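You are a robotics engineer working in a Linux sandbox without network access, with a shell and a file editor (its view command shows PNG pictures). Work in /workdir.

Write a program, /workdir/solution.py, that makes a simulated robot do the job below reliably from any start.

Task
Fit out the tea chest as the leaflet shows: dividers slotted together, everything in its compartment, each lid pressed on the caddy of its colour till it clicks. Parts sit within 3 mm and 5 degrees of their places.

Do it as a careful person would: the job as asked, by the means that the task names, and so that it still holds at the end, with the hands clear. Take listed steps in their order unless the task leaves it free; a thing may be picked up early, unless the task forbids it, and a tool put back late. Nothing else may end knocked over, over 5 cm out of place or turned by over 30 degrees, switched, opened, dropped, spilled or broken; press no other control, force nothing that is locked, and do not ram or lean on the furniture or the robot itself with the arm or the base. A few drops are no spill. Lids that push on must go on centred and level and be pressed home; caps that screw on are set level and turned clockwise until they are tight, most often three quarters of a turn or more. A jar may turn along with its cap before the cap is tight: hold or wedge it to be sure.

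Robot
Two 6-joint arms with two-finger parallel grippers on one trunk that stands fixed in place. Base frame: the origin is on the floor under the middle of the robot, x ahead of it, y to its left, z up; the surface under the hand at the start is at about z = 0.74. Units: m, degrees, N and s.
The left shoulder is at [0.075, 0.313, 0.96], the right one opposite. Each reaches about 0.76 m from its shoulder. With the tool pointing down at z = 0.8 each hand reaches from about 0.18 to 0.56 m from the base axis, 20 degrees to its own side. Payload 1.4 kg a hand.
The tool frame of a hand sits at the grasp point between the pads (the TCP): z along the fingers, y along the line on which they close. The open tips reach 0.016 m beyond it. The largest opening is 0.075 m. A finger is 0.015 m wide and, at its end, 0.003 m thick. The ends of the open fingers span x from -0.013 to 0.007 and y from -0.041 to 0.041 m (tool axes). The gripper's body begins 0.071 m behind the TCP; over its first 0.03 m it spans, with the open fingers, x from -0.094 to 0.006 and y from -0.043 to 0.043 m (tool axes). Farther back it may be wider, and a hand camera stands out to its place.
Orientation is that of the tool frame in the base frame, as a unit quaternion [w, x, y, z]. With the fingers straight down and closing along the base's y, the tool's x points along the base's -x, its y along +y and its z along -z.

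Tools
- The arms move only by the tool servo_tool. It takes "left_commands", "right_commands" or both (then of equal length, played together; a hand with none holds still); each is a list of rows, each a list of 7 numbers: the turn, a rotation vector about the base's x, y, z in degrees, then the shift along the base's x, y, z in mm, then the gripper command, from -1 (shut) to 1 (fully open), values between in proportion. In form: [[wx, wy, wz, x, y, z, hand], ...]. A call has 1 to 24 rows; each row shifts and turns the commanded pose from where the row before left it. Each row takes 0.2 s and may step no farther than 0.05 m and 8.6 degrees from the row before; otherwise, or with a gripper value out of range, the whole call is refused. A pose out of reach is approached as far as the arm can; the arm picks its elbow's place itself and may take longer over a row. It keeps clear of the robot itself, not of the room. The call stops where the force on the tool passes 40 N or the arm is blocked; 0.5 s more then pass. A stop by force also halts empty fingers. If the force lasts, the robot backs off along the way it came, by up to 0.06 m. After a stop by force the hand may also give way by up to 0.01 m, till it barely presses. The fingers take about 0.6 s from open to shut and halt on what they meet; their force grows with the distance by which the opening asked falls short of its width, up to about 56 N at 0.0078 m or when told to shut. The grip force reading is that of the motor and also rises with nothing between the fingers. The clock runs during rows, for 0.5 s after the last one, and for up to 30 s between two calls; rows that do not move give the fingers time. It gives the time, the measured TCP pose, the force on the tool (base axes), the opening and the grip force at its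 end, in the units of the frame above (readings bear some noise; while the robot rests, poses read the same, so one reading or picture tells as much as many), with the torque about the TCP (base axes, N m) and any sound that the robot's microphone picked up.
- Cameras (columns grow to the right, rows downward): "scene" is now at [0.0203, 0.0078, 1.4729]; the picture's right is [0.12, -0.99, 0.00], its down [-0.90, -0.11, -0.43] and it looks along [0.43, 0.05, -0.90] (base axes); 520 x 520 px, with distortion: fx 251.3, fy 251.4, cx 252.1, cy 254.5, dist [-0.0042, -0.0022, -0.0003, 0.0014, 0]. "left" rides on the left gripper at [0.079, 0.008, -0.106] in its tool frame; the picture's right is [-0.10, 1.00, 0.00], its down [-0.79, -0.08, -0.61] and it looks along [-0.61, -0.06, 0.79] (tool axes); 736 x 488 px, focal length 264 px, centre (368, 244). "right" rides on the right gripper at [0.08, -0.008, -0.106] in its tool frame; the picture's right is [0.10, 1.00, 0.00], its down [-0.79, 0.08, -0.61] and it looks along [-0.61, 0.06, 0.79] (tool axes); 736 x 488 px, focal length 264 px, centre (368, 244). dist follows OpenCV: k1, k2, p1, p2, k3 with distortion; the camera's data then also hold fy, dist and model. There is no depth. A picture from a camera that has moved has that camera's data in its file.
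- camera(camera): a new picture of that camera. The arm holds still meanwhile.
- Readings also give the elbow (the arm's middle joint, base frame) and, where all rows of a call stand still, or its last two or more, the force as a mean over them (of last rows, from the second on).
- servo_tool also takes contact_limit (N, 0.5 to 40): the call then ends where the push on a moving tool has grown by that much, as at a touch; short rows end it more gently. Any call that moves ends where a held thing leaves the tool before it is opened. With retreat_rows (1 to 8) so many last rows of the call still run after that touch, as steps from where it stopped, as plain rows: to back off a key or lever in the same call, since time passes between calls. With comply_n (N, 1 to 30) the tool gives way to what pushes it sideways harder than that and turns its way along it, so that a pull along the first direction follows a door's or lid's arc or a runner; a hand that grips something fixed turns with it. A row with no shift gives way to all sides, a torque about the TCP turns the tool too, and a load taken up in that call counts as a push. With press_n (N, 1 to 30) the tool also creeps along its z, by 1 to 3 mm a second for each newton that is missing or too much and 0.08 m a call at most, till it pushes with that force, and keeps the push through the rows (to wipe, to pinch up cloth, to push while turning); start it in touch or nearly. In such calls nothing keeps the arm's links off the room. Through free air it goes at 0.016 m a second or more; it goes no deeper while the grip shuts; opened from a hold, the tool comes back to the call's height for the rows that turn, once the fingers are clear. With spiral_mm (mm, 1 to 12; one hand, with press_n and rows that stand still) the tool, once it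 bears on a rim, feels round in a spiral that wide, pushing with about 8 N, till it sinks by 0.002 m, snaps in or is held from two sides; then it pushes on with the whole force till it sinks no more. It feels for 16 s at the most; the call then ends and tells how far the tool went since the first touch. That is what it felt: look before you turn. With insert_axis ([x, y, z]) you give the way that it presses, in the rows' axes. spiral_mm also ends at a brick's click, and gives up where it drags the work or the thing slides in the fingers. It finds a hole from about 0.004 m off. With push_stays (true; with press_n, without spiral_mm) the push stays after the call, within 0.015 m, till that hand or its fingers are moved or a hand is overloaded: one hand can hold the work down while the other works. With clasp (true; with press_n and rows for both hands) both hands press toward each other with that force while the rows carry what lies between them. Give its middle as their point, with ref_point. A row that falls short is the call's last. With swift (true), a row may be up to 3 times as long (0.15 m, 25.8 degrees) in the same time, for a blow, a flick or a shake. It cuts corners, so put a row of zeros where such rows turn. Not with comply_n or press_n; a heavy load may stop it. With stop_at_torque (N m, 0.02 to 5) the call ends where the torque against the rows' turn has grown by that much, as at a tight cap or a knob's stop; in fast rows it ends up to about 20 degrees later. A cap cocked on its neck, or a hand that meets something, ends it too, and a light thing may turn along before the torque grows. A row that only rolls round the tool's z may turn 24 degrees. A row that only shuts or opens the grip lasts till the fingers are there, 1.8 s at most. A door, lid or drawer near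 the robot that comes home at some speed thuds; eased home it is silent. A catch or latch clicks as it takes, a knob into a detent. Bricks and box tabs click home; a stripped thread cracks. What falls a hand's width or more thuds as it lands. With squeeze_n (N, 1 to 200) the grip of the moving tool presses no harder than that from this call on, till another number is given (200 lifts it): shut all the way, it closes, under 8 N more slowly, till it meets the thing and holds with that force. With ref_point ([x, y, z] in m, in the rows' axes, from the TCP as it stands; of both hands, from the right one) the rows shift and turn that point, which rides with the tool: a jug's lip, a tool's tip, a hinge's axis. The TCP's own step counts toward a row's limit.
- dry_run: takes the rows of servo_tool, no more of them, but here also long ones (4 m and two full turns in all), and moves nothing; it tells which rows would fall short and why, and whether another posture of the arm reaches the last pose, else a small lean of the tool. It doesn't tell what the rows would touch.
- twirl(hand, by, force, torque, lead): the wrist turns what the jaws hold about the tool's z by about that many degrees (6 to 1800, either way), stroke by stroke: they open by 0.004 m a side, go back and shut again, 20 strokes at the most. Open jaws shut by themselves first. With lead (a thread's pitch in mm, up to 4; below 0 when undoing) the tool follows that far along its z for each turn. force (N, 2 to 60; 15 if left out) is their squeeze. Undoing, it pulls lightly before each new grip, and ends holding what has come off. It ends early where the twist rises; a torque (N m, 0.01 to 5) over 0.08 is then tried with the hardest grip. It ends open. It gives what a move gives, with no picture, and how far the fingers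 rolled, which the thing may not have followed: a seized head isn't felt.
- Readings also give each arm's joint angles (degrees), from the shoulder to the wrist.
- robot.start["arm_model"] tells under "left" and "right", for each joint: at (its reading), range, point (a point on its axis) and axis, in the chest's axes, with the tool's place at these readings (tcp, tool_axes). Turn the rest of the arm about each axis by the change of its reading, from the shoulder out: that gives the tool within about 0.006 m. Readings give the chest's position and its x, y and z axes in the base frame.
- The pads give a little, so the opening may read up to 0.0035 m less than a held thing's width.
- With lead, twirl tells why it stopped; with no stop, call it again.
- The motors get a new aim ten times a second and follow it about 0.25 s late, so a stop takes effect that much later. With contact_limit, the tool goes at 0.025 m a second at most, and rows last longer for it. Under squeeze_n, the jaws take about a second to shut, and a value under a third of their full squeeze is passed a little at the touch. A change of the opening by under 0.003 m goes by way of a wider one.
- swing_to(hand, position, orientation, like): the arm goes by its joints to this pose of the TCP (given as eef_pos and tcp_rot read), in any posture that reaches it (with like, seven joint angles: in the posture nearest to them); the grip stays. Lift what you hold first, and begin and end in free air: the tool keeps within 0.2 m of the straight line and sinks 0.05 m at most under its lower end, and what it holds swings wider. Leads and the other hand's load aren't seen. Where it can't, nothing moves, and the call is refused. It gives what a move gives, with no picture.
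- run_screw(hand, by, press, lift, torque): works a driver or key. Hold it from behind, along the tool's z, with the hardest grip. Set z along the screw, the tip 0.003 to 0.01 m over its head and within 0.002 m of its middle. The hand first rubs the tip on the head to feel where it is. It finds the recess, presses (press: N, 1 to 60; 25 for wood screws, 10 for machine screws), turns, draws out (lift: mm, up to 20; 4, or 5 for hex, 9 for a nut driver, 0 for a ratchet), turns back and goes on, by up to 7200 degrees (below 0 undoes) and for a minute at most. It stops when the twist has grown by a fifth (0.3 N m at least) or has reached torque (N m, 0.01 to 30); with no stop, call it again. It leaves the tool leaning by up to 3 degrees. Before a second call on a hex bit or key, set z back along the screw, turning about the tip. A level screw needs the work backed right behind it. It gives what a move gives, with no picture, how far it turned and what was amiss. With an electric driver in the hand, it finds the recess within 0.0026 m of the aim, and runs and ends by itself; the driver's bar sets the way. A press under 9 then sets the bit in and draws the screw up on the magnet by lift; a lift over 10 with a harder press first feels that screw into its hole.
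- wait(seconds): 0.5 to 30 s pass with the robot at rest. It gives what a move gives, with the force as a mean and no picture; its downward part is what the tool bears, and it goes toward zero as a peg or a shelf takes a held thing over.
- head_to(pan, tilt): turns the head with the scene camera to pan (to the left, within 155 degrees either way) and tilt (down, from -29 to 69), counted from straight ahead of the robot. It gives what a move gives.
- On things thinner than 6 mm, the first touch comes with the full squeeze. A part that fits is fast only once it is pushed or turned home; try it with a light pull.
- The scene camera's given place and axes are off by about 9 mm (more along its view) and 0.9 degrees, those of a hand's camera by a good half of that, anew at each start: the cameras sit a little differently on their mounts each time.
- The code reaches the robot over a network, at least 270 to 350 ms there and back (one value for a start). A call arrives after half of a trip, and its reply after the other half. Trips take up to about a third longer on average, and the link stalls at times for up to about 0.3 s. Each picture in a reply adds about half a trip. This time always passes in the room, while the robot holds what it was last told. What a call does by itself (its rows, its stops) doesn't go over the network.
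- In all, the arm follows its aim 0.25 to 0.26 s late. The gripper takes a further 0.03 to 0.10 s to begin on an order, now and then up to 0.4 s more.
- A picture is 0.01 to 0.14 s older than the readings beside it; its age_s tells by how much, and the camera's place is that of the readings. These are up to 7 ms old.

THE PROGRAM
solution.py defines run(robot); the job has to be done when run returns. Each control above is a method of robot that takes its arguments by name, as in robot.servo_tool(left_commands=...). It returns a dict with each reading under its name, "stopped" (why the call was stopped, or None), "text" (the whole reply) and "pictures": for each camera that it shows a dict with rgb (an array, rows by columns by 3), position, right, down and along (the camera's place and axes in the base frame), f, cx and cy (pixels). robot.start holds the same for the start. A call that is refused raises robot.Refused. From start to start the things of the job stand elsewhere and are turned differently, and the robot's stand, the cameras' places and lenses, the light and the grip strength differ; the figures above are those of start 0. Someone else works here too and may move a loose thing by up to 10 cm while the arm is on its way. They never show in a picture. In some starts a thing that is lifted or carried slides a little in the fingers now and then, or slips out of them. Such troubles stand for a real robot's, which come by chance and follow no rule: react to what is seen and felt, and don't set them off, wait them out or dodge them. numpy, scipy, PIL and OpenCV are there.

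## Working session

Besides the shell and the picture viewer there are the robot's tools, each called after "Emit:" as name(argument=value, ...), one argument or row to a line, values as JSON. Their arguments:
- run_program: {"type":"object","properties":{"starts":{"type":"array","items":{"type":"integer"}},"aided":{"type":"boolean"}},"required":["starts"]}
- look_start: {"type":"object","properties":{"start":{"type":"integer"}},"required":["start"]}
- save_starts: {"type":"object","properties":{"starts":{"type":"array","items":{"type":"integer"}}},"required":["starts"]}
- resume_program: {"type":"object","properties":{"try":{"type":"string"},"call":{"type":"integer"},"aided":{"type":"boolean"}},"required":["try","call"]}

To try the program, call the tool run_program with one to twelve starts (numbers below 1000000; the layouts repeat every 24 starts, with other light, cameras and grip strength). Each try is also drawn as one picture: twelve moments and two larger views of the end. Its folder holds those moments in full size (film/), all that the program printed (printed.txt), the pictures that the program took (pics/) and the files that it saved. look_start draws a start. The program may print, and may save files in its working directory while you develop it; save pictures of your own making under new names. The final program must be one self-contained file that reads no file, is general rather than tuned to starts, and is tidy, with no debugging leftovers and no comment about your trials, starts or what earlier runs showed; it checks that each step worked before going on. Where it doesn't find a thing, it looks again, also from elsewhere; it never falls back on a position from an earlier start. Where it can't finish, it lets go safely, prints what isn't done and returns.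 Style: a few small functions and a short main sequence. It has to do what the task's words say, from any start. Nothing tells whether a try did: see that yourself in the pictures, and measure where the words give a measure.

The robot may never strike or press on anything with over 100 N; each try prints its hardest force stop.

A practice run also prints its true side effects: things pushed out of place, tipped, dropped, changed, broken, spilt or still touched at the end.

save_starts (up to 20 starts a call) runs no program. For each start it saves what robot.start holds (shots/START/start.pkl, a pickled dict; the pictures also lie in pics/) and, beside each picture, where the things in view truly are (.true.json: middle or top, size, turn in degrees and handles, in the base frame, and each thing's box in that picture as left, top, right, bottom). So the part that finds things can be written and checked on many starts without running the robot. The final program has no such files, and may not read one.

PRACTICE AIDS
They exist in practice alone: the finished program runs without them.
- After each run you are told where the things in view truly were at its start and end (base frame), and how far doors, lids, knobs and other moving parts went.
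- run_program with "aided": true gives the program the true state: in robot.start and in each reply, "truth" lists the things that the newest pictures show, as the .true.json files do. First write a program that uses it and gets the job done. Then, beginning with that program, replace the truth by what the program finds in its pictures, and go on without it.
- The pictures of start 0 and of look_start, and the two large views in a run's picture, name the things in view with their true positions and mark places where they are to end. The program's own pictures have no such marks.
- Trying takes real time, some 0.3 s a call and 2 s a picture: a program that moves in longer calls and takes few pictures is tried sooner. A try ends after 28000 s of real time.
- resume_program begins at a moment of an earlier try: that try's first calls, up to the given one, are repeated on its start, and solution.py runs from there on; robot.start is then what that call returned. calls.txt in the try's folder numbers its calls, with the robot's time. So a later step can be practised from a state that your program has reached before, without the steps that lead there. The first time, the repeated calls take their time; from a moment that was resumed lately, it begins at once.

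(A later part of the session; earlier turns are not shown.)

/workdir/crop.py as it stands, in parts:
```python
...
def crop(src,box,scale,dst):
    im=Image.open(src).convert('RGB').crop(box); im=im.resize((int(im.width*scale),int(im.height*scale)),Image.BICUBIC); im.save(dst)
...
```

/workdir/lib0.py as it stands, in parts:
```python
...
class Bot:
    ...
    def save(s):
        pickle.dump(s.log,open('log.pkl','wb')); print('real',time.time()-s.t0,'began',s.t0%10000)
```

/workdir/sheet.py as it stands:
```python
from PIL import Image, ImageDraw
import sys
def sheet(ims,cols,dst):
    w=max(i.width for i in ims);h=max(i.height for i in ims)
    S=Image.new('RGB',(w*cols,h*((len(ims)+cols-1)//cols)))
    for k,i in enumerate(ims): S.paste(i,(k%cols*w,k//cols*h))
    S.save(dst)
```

```bash
cd /workdir; cat src/i_skills.py src/z_main.py; cat zdev.py; cat mk.sh; cat m_drag.py
```

```text
# ---------------------------------------------------------------- taking and placing

def take(bench, arm, plan):
    """Looks at the thing from above and from close by, and grips it."""
    thing = plan.thing
    arm.set_grip(FULL_OPENING)
    arm.travel(arm.raised(plan.taking(arm)[2], CRUISE))
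    bench.sight(arm, thing, 8, 4)
    cost, way, grasp = plan.taking(arm)
    LOG('take', thing, arm.name, cost, 'tilt', 180 - lean_of(grasp), 180 - lean_of(way), 'at', untwist(thing.pose))
    if np.isinf(cost):
        raise Setback(f"the {arm.name} hand cannot get at the {thing}")
    thing.pose = grasp @ inv(way)
    arm.tried.append(grasp)
    opening = thing.size[Y] + bench.gap_at(thing.pose)
    tips = apply(grasp, finger_sections(opening)[:, 0].reshape(-1, 3))[:, Z].min()
    above = shift(z=2 * thing.middle()[Z, 3] - thing.bottom(thing.pose) + 9 - tips)
    arm.set_grip(opening)
    if norm(step_between(arm.tool, grasp)[3:]) > 15:
        arm.travel(above @ grasp)
    else:
        arm.slide(above @ grasp)
    bench.sight(arm, thing, 3, 2)
    grasp = thing.pose @ way
    arm.settle(above @ grasp, bench.gap_at(thing.pose) / 7, 5)
    arm.slide(grasp, 8)
    arm.settle(grasp, 1.5, 3)
    if norm(place_of(grasp) - place_of(arm.tool)) > 6:
        raise Setback(f"the fingers do not get round the {thing}")
    arm.grip_now(0)
    LOG('gripped', thing, arm.opening, step_between(grasp, arm.tool))
    if not thing.size[Y] * .93 - 1.8 < arm.opening < thing.size[Y] + 2.5:
        arm.grip_now(opening)
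        raise thing.lose("was missed")
    thing.stowed, thing.taken_at = False, thing.pose
    arm.load = thing, twist(untwist(inv(arm.tool) @ grasp) * IN_PLANE) @ inv(way)


def let_go(bench, arm, stowed=False):
    """Opens the fingers as far as there is room, and draws the hand up."""
    thing, arm.load = arm.load[0], None
    thing.stowed = stowed
    arm.grip_now(thing.size[Y] + bench.gap_at(thing.pose))
    arm.rise()


def put_down(bench, arm, pose):
    """Puts the load on the table."""
    thing = arm.load[0]
    arm.tried.append(arm.holding(pose))
    for _ in range(3):
        arm.travel(arm.holding(shift(z=25) @ pose))
        arm.settle(arm.holding(shift(z=23) @ pose), .6 if "divider" in thing.kind else 3)
        arm.lean(arm.holding(shift(z=-2.5) @ pose), 5)
        if thing.bottom(thing.pose) < thing.bottom(pose) + 6:
            break
    let_go(bench, arm)
    thing.pose = shift(*(place_of(thing.pose) - place_of(pose))[:2]) @ pose


class Placing:
    """An arm bringing its load to its seat in the chest."""

    def __init__(self, bench, arm, slot, pose):
        """Of the turns that the load may have in its place, the seat has that of the pose."""
        self.bench, self.arm, self.slot, slot.part = bench, arm, slot, arm.load[0]
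        heading = heading_of(inv(bench.chest.pose @ slot.place) @ pose)
        self.heading = heading if slot.part.round else 90 * round(heading / 90)

    @property
    def thing(self):
        return self.slot.part

    @property
    def seat(self):
        return self.bench.chest.pose @ self.slot.place @ turn(Z, self.heading)

    def at(self, offset):
        """The tool pose at which the load is off its seat by the offset."""
        return self.arm.holding(self.seat @ offset)

    def over(self, height):
        return self.at(shift(z=height))

    def offset(self):
        return inv(self.seat) @ self.thing.pose

    def heights(self):
        """How high both ends of the load's foot are over the seat."""
        return apply(self.offset(), np.outer((-.5, .5), (self.thing.size[X], 0, 0)))[:, Z]

    def approach(self):
        """Carries the load over its seat, and looks at both. Gives the picture."""
        self.arm.travel(self.arm.raised(self.over(0), CRUISE))
        view = self.bench.measure(self.arm)
        if np.isinf(tool_costs(self.bench, self.arm, self.thing, self.seat, self.over(0)[None], 1)[0]):
            raise Setback(f"the {self.thing} has shifted in the fingers")
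        return view

    def watcher(self):
        """Brings the other hand's camera to where it sees the load from the side, and the chest."""
        watcher, holder = self.bench.other(self.arm), hand_solids(self.arm.tool, self.arm.opening)
        points = np.vstack([self.thing.corners(), self.bench.chest.corners()])
        tools = vantages(watcher, self.bench.chest)
        eyes = place_of(tools @ watcher.mount)
        rays = apply(inv(self.thing.middle(self.seat @ shift(z=DEPTH))), eyes)
        merits = 400 * in_sight(watcher, tools, points).mean(1) - norm(rays) + 250 * np.minimum(abs(unit(rays)[:, Y]), .7)
        merits -= 1e3 * (distances(apply(tools, hand_points(FULL_OPENING)[::2]), holder + self.thing.solids()).min(1) < 60)
        merits -= 100 * watcher.staleness(tools)
        for joints in (self.arm.joints, self.arm.joints_for(self.over(0))[0]):
            merits -= 200 * ramp(arm_gap(watcher.side, watcher.joints_for(tools)[0], joints), ARM_GAP + 5, ARM_GAP - 30)
        best = np.argsort(-merits)[:40]
        watcher.tried.append(tools[max(best, key=lambda k: merits[k] - 400 * hidden(eyes[k], points, holder).mean())])
        watcher.set_grip(FULL_OPENING)
        watcher.travel(watcher.tried[-1])
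        return watcher

    def enter(self, watcher):
        """Lines a divider up over its grooves and dips it, aiming a little aside if it is caught."""
        outward = unit(apply(inv(self.seat), shoulder(self.arm.side))[:2] * -1)
        aim = first = outward * [-.8, 0]
        for _ in range(8):
            self.arm.slide(self.at(shift(*aim, DEPTH + 8)), 8)
            self.bench.measure(self.arm, watcher)
            LOG('hover', untwist(self.offset()), self.heights() - DEPTH)
            self.arm.settle(self.at(shift(*aim, DEPTH + 6)), .5, 9)
            LOG('aimed', untwist(inv(shift(*aim)) @ self.offset()), aim[0], aim[1], aim[1])
            self.arm.lean(self.at(shift(*aim, DEPTH - 14)), 7)
            self.bench.measure(self.arm, watcher)
            LOG('entered', untwist(self.offset()), self.heights() - DEPTH)
            if self.heights().max() < DEPTH - 6:
                return
            aim = np.clip(aim - .3 * self.offset()[:2, 3].clip(-2, 2), first - 1.2, first + 1.2)
        raise Setback(f"the {self.thing} does not find its grooves")

    def slot_in(self):
        """Enters a divider in its grooves, pushes it home, and looks at it once it is let go."""
        bench, arm, watcher = self.bench, self.arm, self.watcher()
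        self.enter(watcher)
        for _ in range(3):
            arm.lean(self.over(-3), 3)
            bench.measure(arm, watcher)
            LOG('down', untwist(self.offset()), self.heights())
            if not 3 < self.heights().max() < DEPTH - 6:
                break
        if self.heights().max() > 6:
            raise Setback(f"the {self.thing} does not go down")
        let_go(bench, arm)
        view = bench.look_at_chest(watcher)
        fit = Fit(view, self.thing.edges, self.seat, self.thing.middle(self.seat), (.5, .1, 3, .1, 2, .1),
                  bench.screens(view, self.thing))
        SHOW(view, fit, 'seated')
        self.thing.pose = fit.pose
        LOG('seated', untwist(self.offset()), self.heights(), fit.quality, fit.shown)
        if not fit.found():
            raise self.thing.lose("is not in its grooves")
        if self.heights().max() > 2.5:
            raise Setback(f"the {self.thing} has not gone home")
        self.thing.pose, self.thing.stowed = self.seat, True

    def lower_in(self):
        """Lowers a caddy, a jar or the carton into its compartment."""
        self.arm.slide(self.over(DEPTH + 7))
        self.bench.measure(self.arm)
        self.arm.settle(self.over(DEPTH + 4))
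        self.arm.lean(self.over(DEPTH - 14), 4)
        if self.heights().mean() > DEPTH - 5:
            raise Setback(f"the {self.thing} has caught on an edge")

    def press_on(self, view):
        """Sets a lid on its caddy, and presses it till it clicks."""
        bench, arm, caddy = self.bench, self.arm, self.bench.part("caddy", self.thing.colour)

        def on_caddy(height):
            return self.at(shift(*place_of(inv(self.seat) @ caddy.pose)[:2], height))

        bench.check(view, caddy)
        arm.slide(on_caddy(18))
        bench.measure(arm)
        arm.settle(on_caddy(14), .5)
        TRUTH('over', bench, self.thing)
        arm.clicked = False
        with contextlib.suppress(Setback):
            arm.lean(on_caddy(1), 2)
            LOG('on caddy', untwist(self.offset()))
            TRUTH('on', bench, self.thing)
            for force in (6, 12, 17, 22):
                if not arm.clicked:
                    arm.press(force)
                    LOG('pressed', untwist(self.offset()))
        if not (arm.clicked and arm.load):
            raise Setback(f"the {self.thing} has not clicked")
        bench.join(self.slot, arm)
        arm.press(2)
        bench.measure_standing(arm)

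    def set_down(self):
        """Centres the load just over its seat, lets it go, and looks where it has come to rest."""
        bench, arm = self.bench, self.arm
        arm.slide(self.over(4), 8)
        with contextlib.suppress(Setback):
            bench.look_at_chest(arm)
            arm.settle(self.over(3), .5)
        LOG('release', arm.load and untwist(self.offset()))
        if not arm.load or self.heights().mean() > 8:
            raise Setback(f"the {self.thing} has not come down to its seat")
        let_go(bench, arm, stowed=True)
        self.thing.pose = self.seat @ shift(*self.offset()[:2, 3])
        if not bench.check(bench.look_at_chest(arm), self.thing):
            bench.review()


# ---------------------------------------------------------------- the job

def choose(bench, slot):
    """The arm and the plan that fill the slot most easily."""
    parts = [part for part in bench.parts if (part.kind, part.colour) == (slot.kind, slot.colour)]
    parts = [slot.part] if slot.filled() else [part for part in parts if not part.stowed]
    for part in parts:
        if part.pose is None and (part.searches < 2 or all(twin.pose is None for twin in parts)):
            bench.search(part)
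    plans = [Plan(bench, part, slot) for part in parts if part.pose is not None]
    options = [(plan.taking(arm)[0], arm, plan) for plan in plans for arm in bench.arms]
    cost, arm, plan = min(options, key=lambda option: option[0])
    LOG('PLAN', slot, arm.name, cost)
    if np.isinf(cost):
        raise plan.thing.lose("is out of reach")
    return arm, plan


def advance(bench, slot):
    """Brings the slot's part one step on: to a stop on the table, into the chest, or to rights."""
    for arm in bench.arms:
        arm.rise()
    if bench.chest_lost:
        bench.search_chest()
    arm, amending = next((arm for arm in bench.arms if arm.load), None), slot.filled()
    arm, plan = (arm, Plan(bench, arm.load[0], slot)) if arm else choose(bench, slot)
    bench.other(arm).park()
    if not arm.load:
        take(bench, arm, plan)
    pose, final = (plan.thing.pose, True) if amending else plan.destination(arm)
    LOG('destination', final, untwist(pose), 'tilt', 180 - lean_of(arm.holding(pose)), 'margin', arm.joints_for(arm.holding(pose))[1])
    if not final:
        return put_down(bench, arm, pose)
    placing = Placing(bench, arm, slot, pose)
    if amending:
        slot.tolerance += .2
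        bench.measure_standing(arm)
        return placing.set_down()
    view = placing.approach()
    if "divider" in slot.kind:
        return placing.slot_in()
    placing.press_on(view) if slot.kind == "lid" else placing.lower_in()
    placing.set_down()


def attempt(step, *arguments):
    """Takes a step, and tells whether it went through."""
    try:
        step(*arguments)
    except Setback as setback:
        LOG('SETBACK', setback)
        print(f"Setback: {setback}.")
        return False
    return True


def fill(bench, slot, tries):
    """Works on a slot till its part sits well. Tells whether it does."""
    for arm in bench.arms:
        arm.tried = []
    for _ in range(tries):
        if slot.done(bench.chest) or not bench.ready(slot):
            break
        attempt(advance, bench, slot)
    LOG('DONE' if slot.done(bench.chest) else 'FAILED', slot, _, slot.filled() and slot.miss(bench.chest))
    return slot.done(bench.chest)


def withdraw(bench):
    """Puts back what a hand still holds, and takes the hands away."""
    for arm in sorted(bench.arms, key=lambda arm: arm.load is not None):
        if arm.load:
            put_down(bench, arm, arm.load[0].taken_at)
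        arm.rise()
        arm.park()


def persist(step, *arguments):
    return any(attempt(step, *arguments) for _ in range(3))


def fit_out(bench):
    """Fills the slots in the leaflet's order, looks the whole over, and mends what is amiss."""
    for tries in (10, 4, 4):
        for slot in MODE(bench.slots):
            if not fill(bench, slot, tries) and not persist(withdraw, bench):
                return
        persist(bench.review)
        for slot in bench.slots:
            slot.tolerance = max(slot.tolerance, 2.5)
        if all(slot.done(bench.chest) for slot in bench.slots):
            return


def run(robot):
    bench = Bench(robot)
    if persist(bench.get_to_know):
        fit_out(bench)
    persist(withdraw, bench)
    for slot in bench.slots:
        if not slot.done(bench.chest):
            print(f"Not done: the {slot}.")


import pickle, time, traceback
_out = open('out.txt', 'w'); _clock = [0, 0, 0]; _last = [None, None]
np.set_printoptions(precision=2, suppress=True, linewidth=200)
def LOG(*a):
    print('[%d p%d t%d]' % tuple(_clock), *['%.2f' % x if isinstance(x, float) else x for x in a], file=_out, flush=True)
class Recorder:
    def __init__(s, robot):
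        s._r = robot; s.start = robot.start; s.Refused = robot.Refused; s.f = open('log.pkl', 'wb'); s.put('start', {}, robot.start)
    def put(s, name, kw, r):
        r = dict(r)
        if r.get('pictures'): r['pictures'] = {c: {k: v for k, v in p.items() if k != 'rgb' or name == 'start'} for c, p in r['pictures'].items()}
        pickle.dump((name, kw, r), s.f); s.f.flush()
    def __getattr__(s, name):
        def call(**kw):
            r = getattr(s._r, name)(**kw); _last[0] = r; _clock[0] += 1; _clock[1] += name == 'camera'; _clock[2] = r.get('clock', _clock[2]); s.put(name, kw, r)
            if name != 'camera':
                extra = [l for l in r['text'].split('\n') if not l.startswith(('clock', 'left_', 'right_', 'chest ', 'head ', 'left joints', 'right joints', 'stops so far'))]
                if extra: LOG('TEXT', *extra)
            return r
        return call
_run = run
def run(robot):
    t, c = time.time(), time.process_time(); _last[1] = robot.start
    try: _run(Recorder(robot))
    except Exception: LOG(traceback.format_exc()); print(traceback.format_exc()[-300:])
    LOG('real', time.time() - t, 'cpu', time.process_time() - c)
_shown = [None, 0]
def SHOW(view, fit, text):
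    if _shown[0] is not view: _shown[:] = [view, 0, view.rgb[:, :, ::-1].copy()]
    im = _shown[2]; _shown[1] += 1
    if hasattr(fit, 'debug'):
        px, n, fo, w, sh, miss = fit.debug
        for u, ww, s, m in zip(px + view.centre, w, sh, miss):
            if s: cv2.circle(im, tuple(np.round(u * 8).astype(int).tolist()), 5, (0, 255, 0) if ww > 0 and abs(m) < .8 else (255, 0, 255), -1, cv2.LINE_AA, 3)
    cv2.putText(im, 'p%d %s q%.2f' % (_clock[1], text, fit.quality), (3, 15 * _shown[1]), 0, .5, (0, 255, 255))
    cv2.imwrite('f%03d.jpg' % _clock[1], im)

def TRUTH(tag, bench, thing):
    rel = untwist(inv(bench.chest.pose) @ thing.pose)
    T = [t for t in (_last[0].get('truth') or []) if t['name'].startswith({'amber': 'honey', 'white': 'creamer', 'wood': 'long'}.get(thing.colour, thing.colour)) or t['name'] == 'long divider']
    LOG('TRUTH', tag, thing, rel, [(t['name'], t['centre'], t['yaw'], t['tilt']) for t in T])
def MODE(slots):
    return slots
_withdraw = withdraw
def withdraw(bench):
    _withdraw(bench)
    for s in bench.slots:
        if s.filled(): LOG('FINAL', s, untwist(inv(bench.chest.pose @ s.place) @ s.part.pose))
# usage: sh mk.sh [main file]
cat src/[a-y]_*.py ${1:-src/z_main.py} zdev.py > solution.py; python3 -m py_compile solution.py


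# ---------------------------------------------------------------- the job

def choose(bench, slot):
    """The arm and the plan that fill the slot most easily."""
    parts = [part for part in bench.parts if (part.kind, part.colour) == (slot.kind, slot.colour)]
    parts = [slot.part] if slot.filled() else [part for part in parts if not part.stowed]
    for part in parts:
        if part.pose is None and (part.searches < 2 or all(twin.pose is None for twin in parts)):
            bench.search(part)
    plans = [Plan(bench, part, slot) for part in parts if part.pose is not None]
    options = [(plan.taking(arm)[0], arm, plan) for plan in plans for arm in bench.arms]
    cost, arm, plan = min(options, key=lambda option: option[0])
    LOG('PLAN', slot, arm.name, cost)
    if np.isinf(cost) and slot.kind == "lid" and lean_of(plan.thing.pose) < 20:
        arm = bench.arms[int(plan.thing.pose[Y, 3] < 0)]
        bench.other(arm).park()
        drag(bench, arm, plan.thing)
        raise Setback(f"the {plan.thing} had to be drawn nearer")
    if np.isinf(cost):
        raise plan.thing.lose("is out of reach")
    return arm, plan


def advance(bench, slot):
    """Brings the slot's part one step on: to a stop on the table, into the chest, or to rights."""
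    for arm in bench.arms:
        arm.rise()
    if bench.chest_lost:
        bench.search_chest()
    arm, amending = next((arm for arm in bench.arms if arm.load), None), slot.filled()
    arm, plan = (arm, Plan(bench, arm.load[0], slot)) if arm else choose(bench, slot)
    bench.other(arm).park()
    if not arm.load:
        take(bench, arm, plan)
    pose, final = (plan.thing.pose, True) if amending else plan.destination(arm)
    LOG('destination', final, untwist(pose), 'tilt', 180 - lean_of(arm.holding(pose)), 'margin', arm.joints_for(arm.holding(pose))[1])
    if not final:
        return put_down(bench, arm, pose)
    placing = Placing(bench, arm, slot, pose)
    if amending:
        slot.tolerance += .2
        bench.measure_standing(arm)
        return placing.set_down()
    view = placing.approach()
    if "divider" in slot.kind:
        return placing.slot_in()
    placing.press_on(view) if slot.kind == "lid" else placing.lower_in()
    placing.set_down()


def attempt(step, *arguments):
    """Takes a step, and tells whether it went through."""
    try:
        step(*arguments)
    except Setback as setback:
        LOG('SETBACK', setback)
        print(f"Setback: {setback}.")
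        return False
    return True


def fill(bench, slot, tries):
    """Works on a slot till its part sits well. Tells whether it does."""
    for arm in bench.arms:
        arm.tried = []
    for _ in range(tries):
        if slot.done(bench.chest) or not bench.ready(slot):
            break
        attempt(advance, bench, slot)
    LOG('DONE' if slot.done(bench.chest) else 'FAILED', slot, _, slot.filled() and slot.miss(bench.chest))
    return slot.done(bench.chest)


def withdraw(bench):
    """Puts back what a hand still holds, and takes the hands away."""
    for arm in sorted(bench.arms, key=lambda arm: arm.load is not None):
        if arm.load:
            put_down(bench, arm, arm.load[0].taken_at)
        arm.rise()
        arm.park()


def persist(step, *arguments):
    return any(attempt(step, *arguments) for _ in range(3))


def fit_out(bench):
    """Fills the slots in the leaflet's order, looks the whole over, and mends what is amiss."""
    for tries in (10, 4, 4):
        for slot in MODE(bench.slots):
            if not fill(bench, slot, tries) and not persist(withdraw, bench):
                return
        persist(bench.review)
        for slot in bench.slots:
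            slot.tolerance = max(slot.tolerance, 2.5)
        if all(slot.done(bench.chest) for slot in bench.slots):
            return


def run(robot):
    bench = Bench(robot)
    persist(bench.get_to_know)
    lid = max((p for p in bench.parts if p.kind == "lid" and p.pose is not None), key=lambda p: p.pose[X, 3])
    slot = next(s for s in bench.slots if (s.kind, s.colour) == (lid.kind, lid.colour))
    arm = bench.arms[int(lid.pose[Y, 3] < 0)]
    for _ in range(2):
        attempt(drag, bench, arm, lid)
        LOG('expected', untwist(lid.pose), [(t['name'], t['centre']) for t in _last[0].get('truth') or [] if 'lid' in t['name']])
        attempt(bench.sight, arm, lid, 8, 4)
        if lid.pose is None:
            attempt(bench.search, lid)
        LOG('cost', Plan(bench, lid, slot).taking(arm)[0], [(t['name'], t['centre']) for t in _last[0].get('truth') or [] if 'lid' in t['name']])
    arm.park()
```

```bash
cd /workdir; cat lg.sh; ls runs | tail -12; for s in 74 82 36 51 49 48 53 37; do echo "== $s"; grep -n "SETBACK\|FAILED" runs/019_start$s/out.txt | cut -c1-150; tail -1 runs/019_start$s/out.txt; done
```

```text
# lg.sh run from-call to-call
awk -v a=$2 -v b=$3 '{n=substr($1,2)+0} n>=a&&n<=b' runs/$1/out.txt | grep -v -e examine -e fingers -e ' survey ' -e nudge | sed -E "s/  +/ /g; s/\[ /[/g" | cut -c1-${W:-210}
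018_start47
018_start52
019_start35
019_start36
019_start37
019_start48
019_start49
019_start51
019_start53
019_start74
019_start76
019_start82
== 74
412:[245 p90 t461] SETBACK the green caddy is not where it was
1013:[642 p190 t1148] SETBACK the amber jar has slipped out
1039:[650 p193 t1166] SETBACK the amber jar is not to be seen
1117:[698 p209 t1307] SETBACK the amber jar has slipped out
1141:[715 p214 t1351] SETBACK the amber jar has slipped out
[921 p264 t1717] real 3166.28 cpu 214.56
== 82
416:[235 p87 t448] SETBACK something holds the right hand up
553:[340 p110 t643] SETBACK the blue caddy is not where it was
[819 p219 t1494] real 2774.76 cpu 149.83
== 36
472:[290 p98 t543] SETBACK the yellow caddy has slipped out
500:[305 p103 t580] SETBACK something holds the right hand up
510:[313 p105 t595] SETBACK something holds the right hand up
952:[610 p172 t1100] SETBACK the pink carton has slipped out
1181:[782 p212 t1448] SETBACK the chest is not where it was
[818 p221 t1517] real 2772.33 cpu 157.64
== 51
472:[290 p96 t562] SETBACK the red caddy is not where it was
755:[480 p142 t914] SETBACK the red lid has not clicked
[767 p212 t1370] real 2595.05 cpu 138.95
== 49
438:[258 p93 t475] SETBACK the yellow caddy has slipped out
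476:[276 p98 t531] SETBACK the yellow caddy has slipped out
502:[284 p101 t553] SETBACK the yellow caddy is out of reach
522:[293 p105 t602] SETBACK the right hand cannot get at the yellow caddy
524:[293 p105 t602] SETBACK the yellow caddy is out of reach
550:[303 p109 t630] SETBACK the yellow caddy is out of reach
573:[310 p112 t662] SETBACK the yellow caddy is out of reach
594:[317 p115 t692] SETBACK the yellow caddy is out of reach
612:[326 p119 t724] SETBACK the yellow caddy is out of reach
635:[335 p123 t751] SETBACK the yellow caddy is out of reach
636:[335 p123 t751] FAILED yellow caddy at y = 56 mm 9 False
764:[425 p145 t917] SETBACK the green lid is not where it was
842:[467 p156 t1002] FAILED yellow lid at y = 56 mm 0 False
997:[560 p177 t1148] SETBACK the fingers do not get round the blue closed caddy
[874 p245 t1736] real 3095.53 cpu 293.24
== 48
826:[527 p153 t936] SETBACK the blue lid is not where it was
[814 p220 t1423] real 2686.66 cpu 142.69
== 53
662:[423 p125 t784] SETBACK the green lid is not where it was
[877 p239 t1562] real 2923.62 cpu 176.92
== 37
877:[555 p162 t1016] SETBACK the amber jar is not where it was
[692 p198 t1295] real 2401.99 cpu 138.01
```

```bash
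cd /workdir; W=190 sh lg.sh 019_start74 630 725 | grep -v TRUTH
```

```text
[630 p188 t1113] gripped amber jar 40.40 [0.27 -0.23 1.01 0.04 -0.23 -0.23]
[630 p188 t1113] destination False [331.51 15.51 740. 0. -0. -50. ] tilt 5.24 margin 43.25
[631 p188 t1119] move left 22 miss [-1.96 -0.51 -3.7 0.17 0.25 -0.16] F [2.8, -2.1, -0.7]
[632 p188 t1121] lean left miss [1.91 1.51 1.33 0.17 0.03 0.03] F [-0.8, 0.5, 0.3] [-0.02, 0.01, 0.0]
[634 p188 t1124] move left 6 miss [3.44 0.1 3.62 -0.08 -0.45 -0.04] F [-0.6, 0.0, -1.0]
[634 p188 t1124] PLAN amber jar at y = -112 mm right 1.91
[635 p188 t1132] move left 19 miss [-1.18 -0.77 0.19 0.33 0.07 0.05] F [1.2, 0.8, 0.0]
[636 p188 t1137] move right 21 miss [-0.08 0.08 -0.43 0.1 0.17 0.34] F [-1.8, -0.7, 0.0]
[637 p189 t1137] sight amber jar [-0.7 0.07 0.6 0.02 0.09 -1.83] q 0.71 0.59 shown 1.00 [0.34 0.38 0.54 0.2 0.22 3.4 ]
[637 p189 t1137] take amber jar right 1.91 tilt 9.95 10.00 at [332.69 17.26 740.6 -0.02 0.09 -51.83]
[638 p189 t1139] move right 2 miss [-0.26 -2.23 -0.27 -0.19 -0.08 -0.21] F [0.1, 0.0, 0.3]
[639 p190 t1139] sight amber jar [0.33 -0.6 -0.76 -0.08 -0.02 -0.23] q 0.79 0.63 shown 1.00 [0.36 0.33 0.43 0.2 0.2 3.73]
[640 p190 t1142] move right 4 miss [0.47 -0.1 0.94 0.16 0.18 -0.07] F [-0.1, 0.0, 0.6]
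[641 p190 t1144] gripped amber jar 40.20 [0.58 0.4 0.43 0.16 0.18 -0.09]
[641 p190 t1144] destination True [480.23 -225.43 747.9 -0.02 0.12 3.19] tilt 9.86 margin 43.20
[642 p190 t1148] TEXT stopped in row 16 (right hand): the held thing left the tool; the commanded pose is now the measured one
[642 p190 t1148] SETBACK the amber jar has slipped out
[643 p190 t1152] move right 14 miss [-1.35 3.58 2.58 0.3 -0.12 0.7 ] F [1.1, -0.1, 1.4]
[644 p190 t1155] move right 10 miss [0.24 0.2 -2.31 0.13 -0.27 0.1 ] F [-2.6, -1.1, -0.9]
[646 p191 t1159] move right 11 miss [-0.17 -0.85 1.41 0.05 0.16 -0.2 ] F [1.4, 0.2, 0.3]
[648 p192 t1162] move right 6 miss [1.34 0.34 -0.47 -0.14 -0.3 0.13] F [-7.3, -1.9, -2.4]
[650 p193 t1166] move right 14 miss [-0.38 0.08 -0.06 -0.53 0.31 -0.31] F [2.6, 0.2, 1.1]
[650 p193 t1166] search amber jar None
[650 p193 t1166] SETBACK the amber jar is not to be seen
[651 p193 t1183] move left 14 miss [2.73 -1.49 0.15 0.21 -0.92 -0.06] F [-2.9, 0.7, -1.2]
[653 p194 t1187] move left 10 miss [0.33 1.55 -0.75 0.43 0.93 0.31] F [2.5, -0.9, 1.3]
[655 p195 t1190] move left 8 miss [-0.55 -1.32 1. -0.23 -0.19 -0.32] F [-10.7, 3.0, -3.3]
[657 p196 t1193] move left 6 miss [0.3 1.52 0.66 0.14 -0.2 0.07] F [-3.3, 0.8, -1.6]
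[659 p197 t1196] move left 11 miss [0.39 -0.93 -1.07 -0.28 0.12 0.07] F [-12.8, 6.7, -3.9]
[661 p198 t1200] move left 8 miss [-0.66 1.12 -1.27 0.15 0.05 0.12] F [3.1, -1.2, 1.1]
[663 p199 t1204] move left 14 miss [-1.99 0.36 1.97 0.18 0.08 0.16] F [1.6, -0.4, -0.5]
[664 p199 t1207] move right 10 miss [0.37 0.89 -2.55 0.15 -0.45 0.1 ] F [-1.8, -0.1, -1.2]
[666 p200 t1210] move right 5 miss [0.03 -2.22 3.25 -0.18 0.16 -0.11] F [-4.0, 0.9, -1.4]
[668 p201 t1214] move right 11 miss [0.12 1.05 -1.21 0.14 -0.26 0.08] F [-3.3, 0.1, 0.2]
[670 p202 t1216] move right 6 miss [-2.7 0.09 2.69 -0.34 0.37 -0.35] F [0.1, 0.5, -2.0]
[672 p203 t1219] move right 7 miss [3.46 -0.23 -0.34 -0.16 -0.6 0.4 ] F [-4.3, -0.5, -0.4]
[674 p204 t1222] move right 5 miss [-1.4 -0.06 -1.91 0.01 0.67 0.12] F [3.8, -0.6, 0.7]
[676 p205 t1226] move right 14 miss [-2.36 1.12 -1.16 0.04 -0.16 -0.13] F [0.8, -0.9, 0.9]
[676 p205 t1226] search amber jar [381.13 -63.4 757.6 80.4 -51.72 -55.26]
[676 p205 t1226] PLAN amber jar at y = -112 mm left 8.55
[677 p205 t1259] move left 18 miss [1.85 -1.81 -0.59 0.04 -0.22 -0.34] F [-2.8, 0.1, -0.1]
[678 p206 t1259] sight amber jar [-2.76 -2.11 0.45 0.18 0.18 -4.2 ] q 0.74 0.70 shown 0.95 [0.36 0.33 0.35 0.18 0.18 1.11]
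[678 p206 t1259] take amber jar left 8.50 tilt 44.42 45.00 at [699.27 332.96 737.87 0.01 0.59 -14.05]
[679 p206 t1261] move left 3 miss [-0.7 0.99 -2.33 -0.05 0.62 0.02] F [0.2, 0.4, 1.0]
[680 p207 t1261] sight amber jar [0.39 0.04 0.42 0.06 -0.15 1.68] q 0.78 0.58 shown 0.77 [0.41 0.33 0.34 0.19 0.21 3.09]
[681 p207 t1264] move left 3 miss [0.22 0.83 0.32 -0.27 -0.29 -0.11] F [0.0, 0.6, 0.7]
[682 p207 t1266] gripped amber jar 39.90 [0.81 1.34 0.7 -0.13 -0.48 0.19]
[682 p207 t1266] destination False [382.92 -179.13 740. 0. 0. -60. ] tilt 45.47 margin 66.88
[684 p207 t1274] move left 29 miss [-4.34 3.53 -8.71 1.35 0.68 0.34] F [-0.6, -1.4, -0.2]
[687 p207 t1278] lean left miss [0.42 -0.39 1.7 -0.33 -0.08 -0.2 ] F [-1.8, 1.8, -0.4] [0.08, 0.06, -0.01]
[689 p207 t1282] move left 6 miss [5.03 -4.06 9.39 -1.42 -1.09 -0.36] F [-0.2, -0.3, -0.8]
[689 p207 t1282] PLAN amber jar at y = -112 mm right 1.91
[691 p207 t1294] move left 28 miss [0.9 -1.53 2.45 0.24 -0.26 -0.08] F [1.1, -0.6, 1.5]
[692 p207 t1298] move right 13 miss [0.84 -0.67 -0.23 0.02 -0.13 -0.13] F [-1.7, -1.5, 0.5]
[693 p208 t1298] sight amber jar [-0.35 -0.55 -1.1 -0.24 0.1 -0.91] q 0.76 0.58 shown 1.00 [0.33 0.38 0.52 0.2 0.2 3.33]
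[693 p208 t1298] take amber jar right 1.90 tilt 9.83 10.00 at [383.06 -180.41 738.9 -0.27 -0.04 -60.91]
[694 p208 t1300] move right 3 miss [-1.16 -0.8 -0.69 -0.02 0.09 0.25] F [2.0, 0.7, 1.0]
[695 p209 t1300] sight amber jar [-0.21 -0.44 1.52 0.39 -0.07 0.54] q 0.76 0.64 shown 1.00 [0.37 0.33 0.45 0.19 0.19 3.74]
[696 p209 t1302] move right 3 miss [-0.11 -0.86 0.4 -0.03 0.12 -0.2 ] F [-4.8, -2.1, 1.0]
[697 p209 t1304] gripped amber jar 40.20 [-0.11 -0.94 0.51 0.14 0.38 0.05]
[697 p209 t1304] destination True [480.23 -225.43 747.9 0.01 0.12 33.19] tilt 9.57 margin 42.20
[698 p209 t1307] TEXT stopped in row 8 (right hand): the held thing left the tool; the commanded pose is now the measured one
[698 p209 t1307] SETBACK the amber jar has slipped out
[699 p209 t1311] move right 13 miss [-2.5 -0.09 2.72 -0.44 -0.04 0.05] F [1.7, 0.7, 1.3]
[700 p209 t1315] move right 15 miss [1.89 1.12 -0.79 -0. 0.08 0.06] F [-3.4, -0.6, -1.5]
[702 p210 t1319] move right 13 miss [-3.09 -1.46 -0.76 0.3 0.47 -0.08] F [0.8, 0.9, -0.9]
[704 p211 t1322] move right 5 miss [2.22 1.65 1.1 -0.25 -0.37 0.03] F [1.9, 0.6, 0.4]
[706 p212 t1325] move right 9 miss [-0.45 -0.85 0.04 -0.06 -0.28 -0.25] F [-0.1, -0.1, -0.8]
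[706 p212 t1325] search amber jar [384.18 -180.55 740.13 -0.09 -0.06 -2.59]
[706 p212 t1325] PLAN amber jar at y = -112 mm right 2.09
[707 p212 t1336] move right 13 miss [1.86 3.39 0.53 0. -0.03 0.09] F [-2.4, 0.1, -0.8]
[708 p213 t1336] sight amber jar [0.15 1.16 -0.99 -0. -0.01 -0.34] q 0.75 0.50 shown 1.00 [0.33 0.37 0.5 0.19 0.21 3.19]
[708 p213 t1336] take amber jar right 2.09 tilt 10.10 10.00 at [384.34 -179.39 739.14 -0.09 -0.07 -2.93]
[709 p213 t1342] move right 20 miss [-1.99 -3.7 -1.09 0.3 0.25 -0.18] F [-0.9, -0.1, 0.9]
[710 p214 t1342] sight amber jar [-1.63 -0.8 0.37 -0.2 0.25 -0.17] q 0.74 0.64 shown 1.00 [0.36 0.33 0.44 0.19 0.2 3.62]
[713 p214 t1346] move right 3 miss [-0.29 1.2 -0.23 -0.14 0.07 0.21] F [1.3, -1.3, 0.9]
[714 p214 t1348] gripped amber jar 40.30 [-0.29 0.99 -0.24 -0.32 -0.12 0.21]
[714 p214 t1348] destination True [480.23 -225.43 747.9 0.01 0.12 33.19] tilt 10.17 margin 43.31
[715 p214 t1351] TEXT stopped in row 8 (right hand): the held thing left the tool; the commanded pose is now the measured one
[715 p214 t1351] SETBACK the amber jar has slipped out
[716 p214 t1355] move right 13 miss [0.11 0.46 1.85 0.26 -0.61 0.02] F [1.4, 0.4, 1.3]
[717 p214 t1358] move right 12 miss [3. 2.53 2.44 0.07 -0.03 0.13] F [0.6, -1.1, -1.2]
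[719 p215 t1361] move right 7 miss [-2.49 -2.73 -2.24 -0.1 0.1 -0.15] F [1.2, 0.6, 0.1]
[721 p216 t1364] move right 5 miss [-2.07 0.88 -0.87 0.3 0.14 0.11] F [0.4, 1.3, 0.9]
[723 p217 t1367] move right 9 miss [1.66 1.37 0.44 -0.45 -0.14 0.06] F [1.0, 0.5, 0.9]
[723 p217 t1367] search amber jar [397.63 -163.23 738.96 -0.06 0.18 -5.65]
[723 p217 t1367] PLAN amber jar at y = -112 mm right 2.25
[724 p217 t1377] move right 14 miss [0.23 0.15 1.52 0.11 -0.12 -0.05] F [-0.6, -1.5, 0.3]
[725 p218 t1377] sight amber jar [-0.08 0.23 0.02 -0.08 -0.09 -1.21] q 0.74 0.56 shown 1.00 [0.34 0.38 0.53 0.19 0.22 3.35]
[725 p218 t1377] take amber jar right 2.25 tilt 9.84 10.00 at [397.55 -162.99 738.98 -0.13 0.09 -6.86]
```

```bash
cd /workdir; W=190 sh lg.sh 019_start82 222 245| grep -v TRUTH; echo; W=190 sh lg.sh 019_start36 280 325| grep -v TRUTH
```

```text
[222 p84 t424] move left 7 miss [-0.36 0.26 0.11 -0.02 -0.47 0.24] F [9.1, -2.4, -1.1]
[223 p85 t424] chest right [0.88 -0.23 -0.42 0.02 -0.11 -0.02] q 0.92 shown 1.00 [0.33 0.32 0.32 0.1 0.11 0.11]
[223 p85 t424] seated [-0.02 0. 0.06 -0. -0.3 -0. ] [-0.25 0.36] 0.84 0.41
[223 p85 t424] DONE wood short divider at y = 84 mm 1 0.00
[223 p85 t424] PLAN green caddy at y = 112 mm right 24.65
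[224 p85 t431] move left 18 miss [-0.68 -0.86 2.84 0.2 0.2 -0.05] F [0.9, -0.2, 0.0]
[225 p85 t435] move right 15 miss [3.35 -2.77 6.72 0.03 -0.89 -0.02] F [-6.1, -0.7, 0.1]
[226 p86 t435] sight green caddy [-0.96 0.91 -1.97 0.14 -0.09 1.69] q 0.95 0.91 shown 0.35 [0.6 0.35 0.36 0.29 0.19 2.07]
[226 p86 t435] take green caddy right 19.62 tilt 64.84 65.00 at [787.95 -298.7 738.3 -0.26 0.19 -8.42]
[227 p86 t439] move right 7 miss [-2. 2.89 -5.86 -0.35 0.54 -0.32] F [-18.8, 0.2, 4.0]
[228 p87 t439] sight green caddy [-0.9 0.05 -0.14 0.07 0.42 3.93] q 0.76 0.71 shown 0.90 [0.42 0.32 0.33 0.19 0.3 1.84]
[231 p87 t443] move right 4 miss [-0.28 -0.14 7.04 -0.14 0.17 0.24] F [2.9, 0.2, 3.6]
[235 p87 t448] SETBACK something holds the right hand up
[236 p87 t451] move right 8 miss [-1.16 0.24 -14.11 -0. -0.01 0.06] F [0.8, 0.0, -0.9]
[236 p87 t451] PLAN green caddy at y = 112 mm right 17.93
[237 p87 t454] move right 3 miss [-0.44 -1.22 1.29 0.08 0.03 -0.26] F [15.0, 0.2, -1.4]
[238 p88 t454] sight green caddy [1.03 0.94 0.22 -0.03 -0.2 1.32] q 0.89 0.87 shown 0.68 [0.42 0.33 0.34 0.2 0.18 1.66]
[238 p88 t454] take green caddy right 25.82 tilt 69.70 70.00 at [788.07 -297.71 738.37 -0.26 0.39 -4.98]
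[239 p88 t457] move right 5 miss [-0.75 0.64 -0.79 -0.03 -0.26 0.07] F [-11.2, -1.4, 1.7]
[240 p89 t457] sight green caddy [-1.08 0.71 0.66 0.18 -0.04 -3.4 ] q 0.81 0.73 shown 0.91 [0.43 0.32 0.33 0.19 0.3 2.2 ]
[241 p89 t459] move right 2 miss [1.4 0.74 2.11 -0.05 -0.12 0.26] F [-4.6, -0.3, 1.4]
[243 p89 t462] gripped green caddy 41.40 [1.13 0.3 1.98 0.38 -0.01 -0.28]
[243 p89 t462] destination False [396.4 162.15 740. -0. 0. 50. ] tilt 69.86 margin 36.52
[245 p89 t470] move right 29 miss [-2.39 -2.31 -7.77 -1. 0.71 -0.25] F [-0.3, 0.1, 0.7]

[281 p95 t522] move left 5 miss [2.32 -1.12 5. -0.24 -0.64 -0.01] F [0.1, 0.1, -0.5]
[282 p96 t522] chest left [0.11 -0.33 -0.69 -0.09 -0.03 -0.03] q 0.90 shown 0.82 [0.32 0.33 0.32 0.11 0.12 0.1 ]
[282 p96 t522] standing green caddy [27.78 111.38 7.94 0.05 0.07 -43.22] q 0.89 0.52 shown 0.67
[282 p96 t522] DONE green caddy at y = 112 mm 2 0.66
[282 p96 t522] PLAN yellow caddy at y = 56 mm right 6.63
[283 p96 t529] move left 21 miss [-0.02 -0.85 2.04 0.17 -0.45 0.61] F [1.4, -0.2, 1.5]
[284 p96 t533] move right 15 miss [0.57 0.62 -0.14 0.12 0.13 0.1 ] F [-3.4, 2.7, -0.3]
[285 p97 t533] sight yellow caddy [-1.62 1.58 0.88 0.04 -0.18 -2.37] q 0.89 0.65 shown 1.00 [0.36 0.33 0.38 0.18 0.17 1.76]
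[285 p97 t533] take yellow caddy right 6.60 tilt 29.70 30.00 at [580.55 -567.13 740.22 -0.42 0.45 -13.96]
[286 p97 t535] move right 2 miss [-0.29 -1.04 1.14 0. 0. -0.3 ] F [2.9, -2.0, 0.4]
[287 p98 t535] sight yellow caddy [0.01 0.24 0.34 0.03 -0.1 -2.18] q 0.87 0.68 shown 1.00 [0.35 0.33 0.35 0.18 0.17 2.59]
[288 p98 t538] move right 4 miss [0.03 0.21 -0.72 -0. -0.02 0.13] F [-1.4, -0.2, 0.1]
[289 p98 t540] gripped yellow caddy 44.30 [0.33 0.11 -1.74 0.03 0.12 0.15]
[289 p98 t540] destination True [557.88 -16.38 747.24 -0.09 -0. 41.3 ] tilt 29.85 margin 43.87
[290 p98 t543] TEXT stopped in row 10 (right hand): the held thing left the tool; the commanded pose is now the measured one
[290 p98 t543] SETBACK the yellow caddy has slipped out
[291 p98 t547] move right 15 miss [-2.79 -1.87 -2.4 -0.45 0.48 -0.91] F [1.2, -0.6, 0.5]
[292 p98 t551] move right 12 miss [2.33 -0.88 -1.65 -0.22 -0.28 0.38] F [0.1, -1.9, 0.5]
[294 p99 t554] move right 9 miss [-0.52 0.92 0.34 0.13 0.06 -0.22] F [1.0, 0.6, 0.8]
[296 p100 t557] move right 6 miss [1.11 -0.29 0.99 -0.01 -0.22 -0.05] F [-3.6, 0.6, -0.7]
[298 p101 t562] move right 15 miss [-2.51 -1.29 -0.45 -0.07 0.32 -0.16] F [-0.2, 0.8, -0.4]
[298 p101 t562] search yellow caddy [580.02 -525.72 771.52 15.88 126.4 126.95]
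[298 p101 t562] PLAN yellow caddy at y = 56 mm right 13.99
[299 p101 t572] move right 19 miss [1.81 1.82 2.03 -0.31 -0.19 0.15] F [-6.8, -0.7, 0.9]
[300 p102 t572] sight yellow caddy [0.52 -1.58 -0.51 -0.07 1.82 0.1 ] q 0.84 0.62 shown 1.00 [0.32 0.41 0.34 0.19 1.06 0.18]
[300 p102 t572] take yellow caddy right 13.97 tilt 51.22 40.00 at [580.54 -527.3 771.01 -17.68 -125.75 -125.88]
[301 p102 t575] move right 3 miss [-0.69 -0.44 -1.56 -0. 0.04 -0.01] F [4.8, -0.3, 1.7]
[302 p103 t575] sight yellow caddy [-0.66 -0.36 -0.35 0.04 0.14 -0.19] q 0.86 0.53 shown 1.00 [0.32 0.39 0.32 0.2 1.94 0.17]
[303 p103 t578] move right 6 miss [1.45 1.09 26.74 1.43 0.11 0.92] F [-1.2, -0.3, 10.2]
[305 p103 t580] SETBACK something holds the right hand up
[306 p103 t582] move right 6 miss [-3.71 -1.11 -31.53 -0.69 0.48 -0.96] F [-2.0, -0.2, -0.9]
[306 p103 t582] PLAN yellow caddy at y = 56 mm right 15.48
[307 p103 t587] move right 5 miss [0.81 -0.2 1.13 -0.51 -0.47 -0.23] F [3.6, -1.0, -0.1]
[308 p104 t587] sight yellow caddy [1.06 0.76 0.47 -0.2 -1.06 0.19] q 0.87 0.66 shown 1.00 [0.32 0.38 0.33 0.19 0.93 0.18]
[308 p104 t587] take yellow caddy right 15.46 tilt 51.26 40.00 at [580.93 -526.9 771.14 -69.95 -74.71 -82.08]
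[309 p104 t589] move right 3 miss [0.03 0.97 0.42 0.05 0.21 0.28] F [11.0, 0.1, -0.6]
[310 p105 t589] sight yellow caddy [-0.5 0.24 -0.18 0.1 0.14 -0.01] q 0.85 0.56 shown 1.00 [0.32 0.4 0.33 0.21 1.91 0.17]
[311 p105 t592] move right 7 miss [3.47 -0.22 26.93 1.26 -0.69 0.91] F [-3.5, -0.5, 9.6]
[313 p105 t595] SETBACK something holds the right hand up
[314 p105 t597] move right 6 miss [-4.89 -2.5 -28.2 -1. 0.72 -1.27] F [-12.0, -0.3, -0.6]
[314 p105 t597] PLAN yellow caddy at y = 56 mm right 16.98
[315 p105 t602] move right 5 miss [0.65 1.58 2.06 -0.69 -0.14 0.23] F [3.0, -0.3, -1.4]
[316 p106 t602] sight yellow caddy [0.31 -0.4 0.49 0.23 1.73 0.03] q 0.84 0.63 shown 1.00 [0.32 0.41 0.34 0.19 1.05 0.18]
[316 p106 t602] take yellow caddy right 16.86 tilt 46.30 45.00 at [580.73 -527.06 771.45 -71.21 -72.44 -80.1 ]
[317 p106 t605] move right 3 miss [-0.28 -0.55 -0.59 0.04 0.06 -0.19] F [-0.1, 0.9, -0.1]
[318 p107 t605] sight yellow caddy [-0.89 -0.7 -0.82 0.15 2.44 -0.24] q 0.89 0.62 shown 1.00 [0.32 0.38 0.33 0.18 1.7 0.16]
[319 p107 t608] move right 6 miss [2.68 0.19 2.15 -0.34 -0.38 0.19] F [-2.9, -0.4, 1.4]
[322 p107 t612] gripped yellow caddy 44.70 [-1.91 0.14 -2.05 0.01 0.37 -0.12]
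[322 p107 t612] destination False [352.67 -199.92 740. -0. -0. -70. ] tilt 44.95 margin 35.02
[324 p107 t620] move right 31 miss [-2.55 -1.87 -3.73 -0.17 0.3 0.78] F [0.9, -0.1, 0.9]
```

```bash
cd /workdir; cat sh.py | head -30; python3 sh.py 019_start36 2 1 102 103 106 107
```

```text
import sys
from sheet import *
# sh.py run cols scale n n n  (f-pictures; n may be n:x0,y0,x1,y1)
run,cols,sc=sys.argv[1],int(sys.argv[2]),float(sys.argv[3]); ims=[]
import glob,os
for a in sys.argv[4:]:
    if '/' in a: run,a=a.split('/')
    n,_,box=a.partition(':'); f=f'runs/{run}/f{int(n):03d}.jpg'
    if not os.path.exists(f): f=[x for x in sorted(glob.glob(f'runs/{run}/pics/*.png'),key=lambda x:int(x.split('/')[-1].split('_')[0])) if '/000_' not in x][int(n)-1]
    im=Image.open(f).convert('RGB')
    if box: im=im.crop(tuple(map(int,box.split(','))))
    ims.append(im.resize((int(im.width*sc),int(im.height*sc)),Image.BICUBIC))
sheet(ims,cols,'v/a.png')
```

View /workdir/v/a.png

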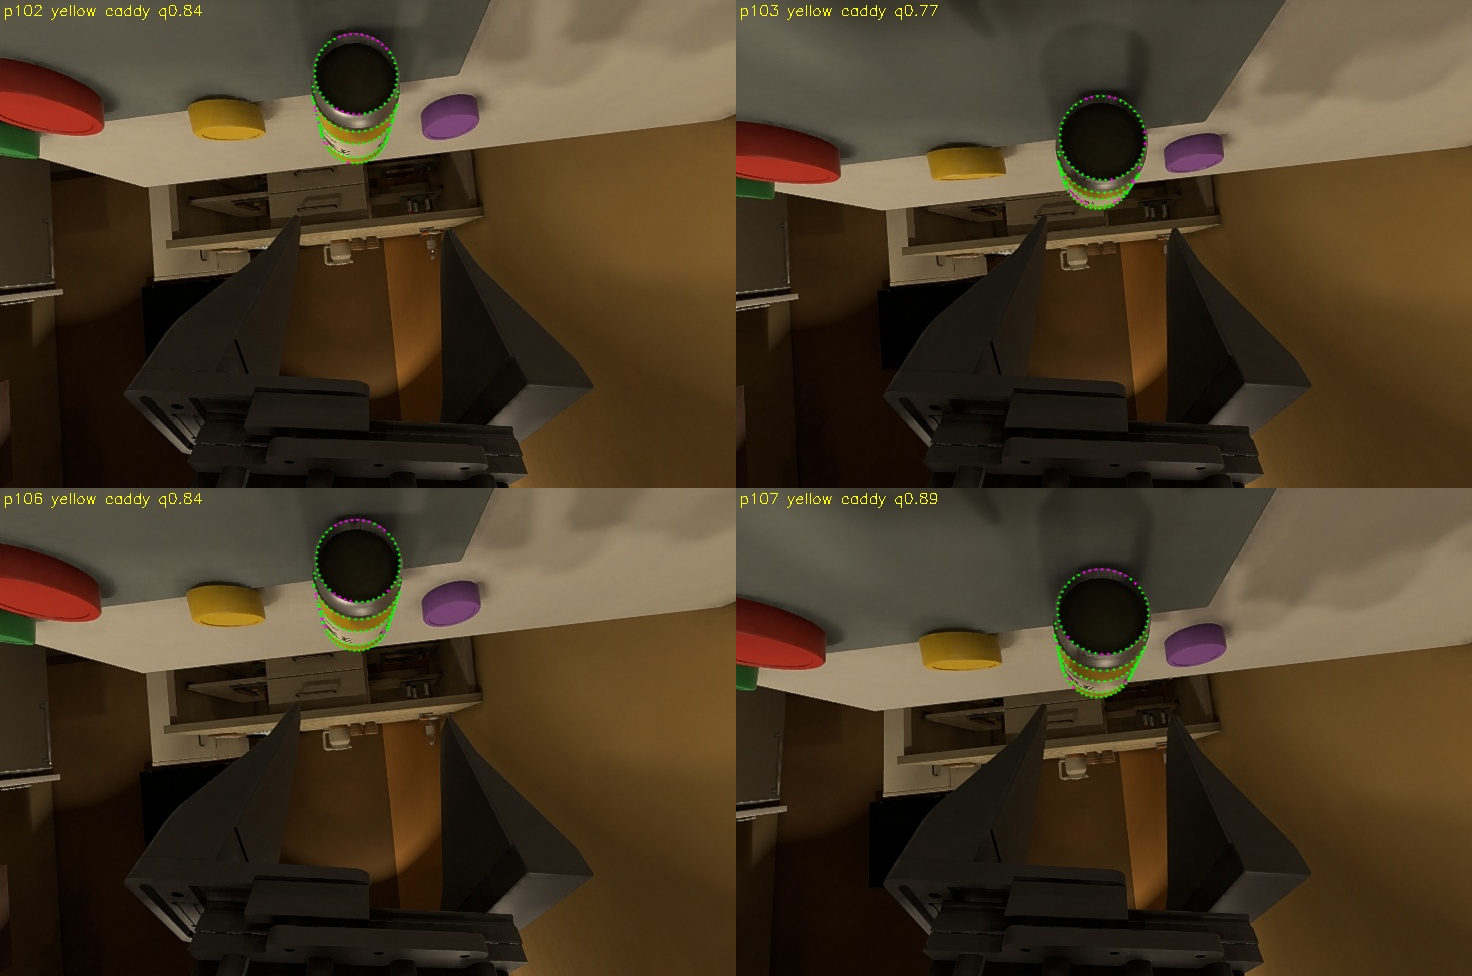

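```bash
cd /workdir; ls runs/019_start36 | grep -v '^f[0-9]'; ls runs/019_start36/film; ls runs/019_start36/pics | head -5; python3 - <<'E'
from PIL import Image
im=Image.open('runs/019_start36/pics/000_scene.png'); print(im.size)
im.crop((260,100,520,330)).resize((1040,920),Image.BICUBIC).save('v/a.png')
E
```

```text
calls.txt
film
film.png
log.pkl
out.txt
pics
printed.txt
solution.py
00_0s.png
01_33s.png
02_84s.png
03_185s.png
04_263s.png
05_376s.png
06_529s.png
07_724s.png
08_942s.png
09_1163s.png
10_1367s.png
11_1518s.png
000_left.json
000_left.png
000_right.json
000_right.png
000_scene.json
(520, 520)
```

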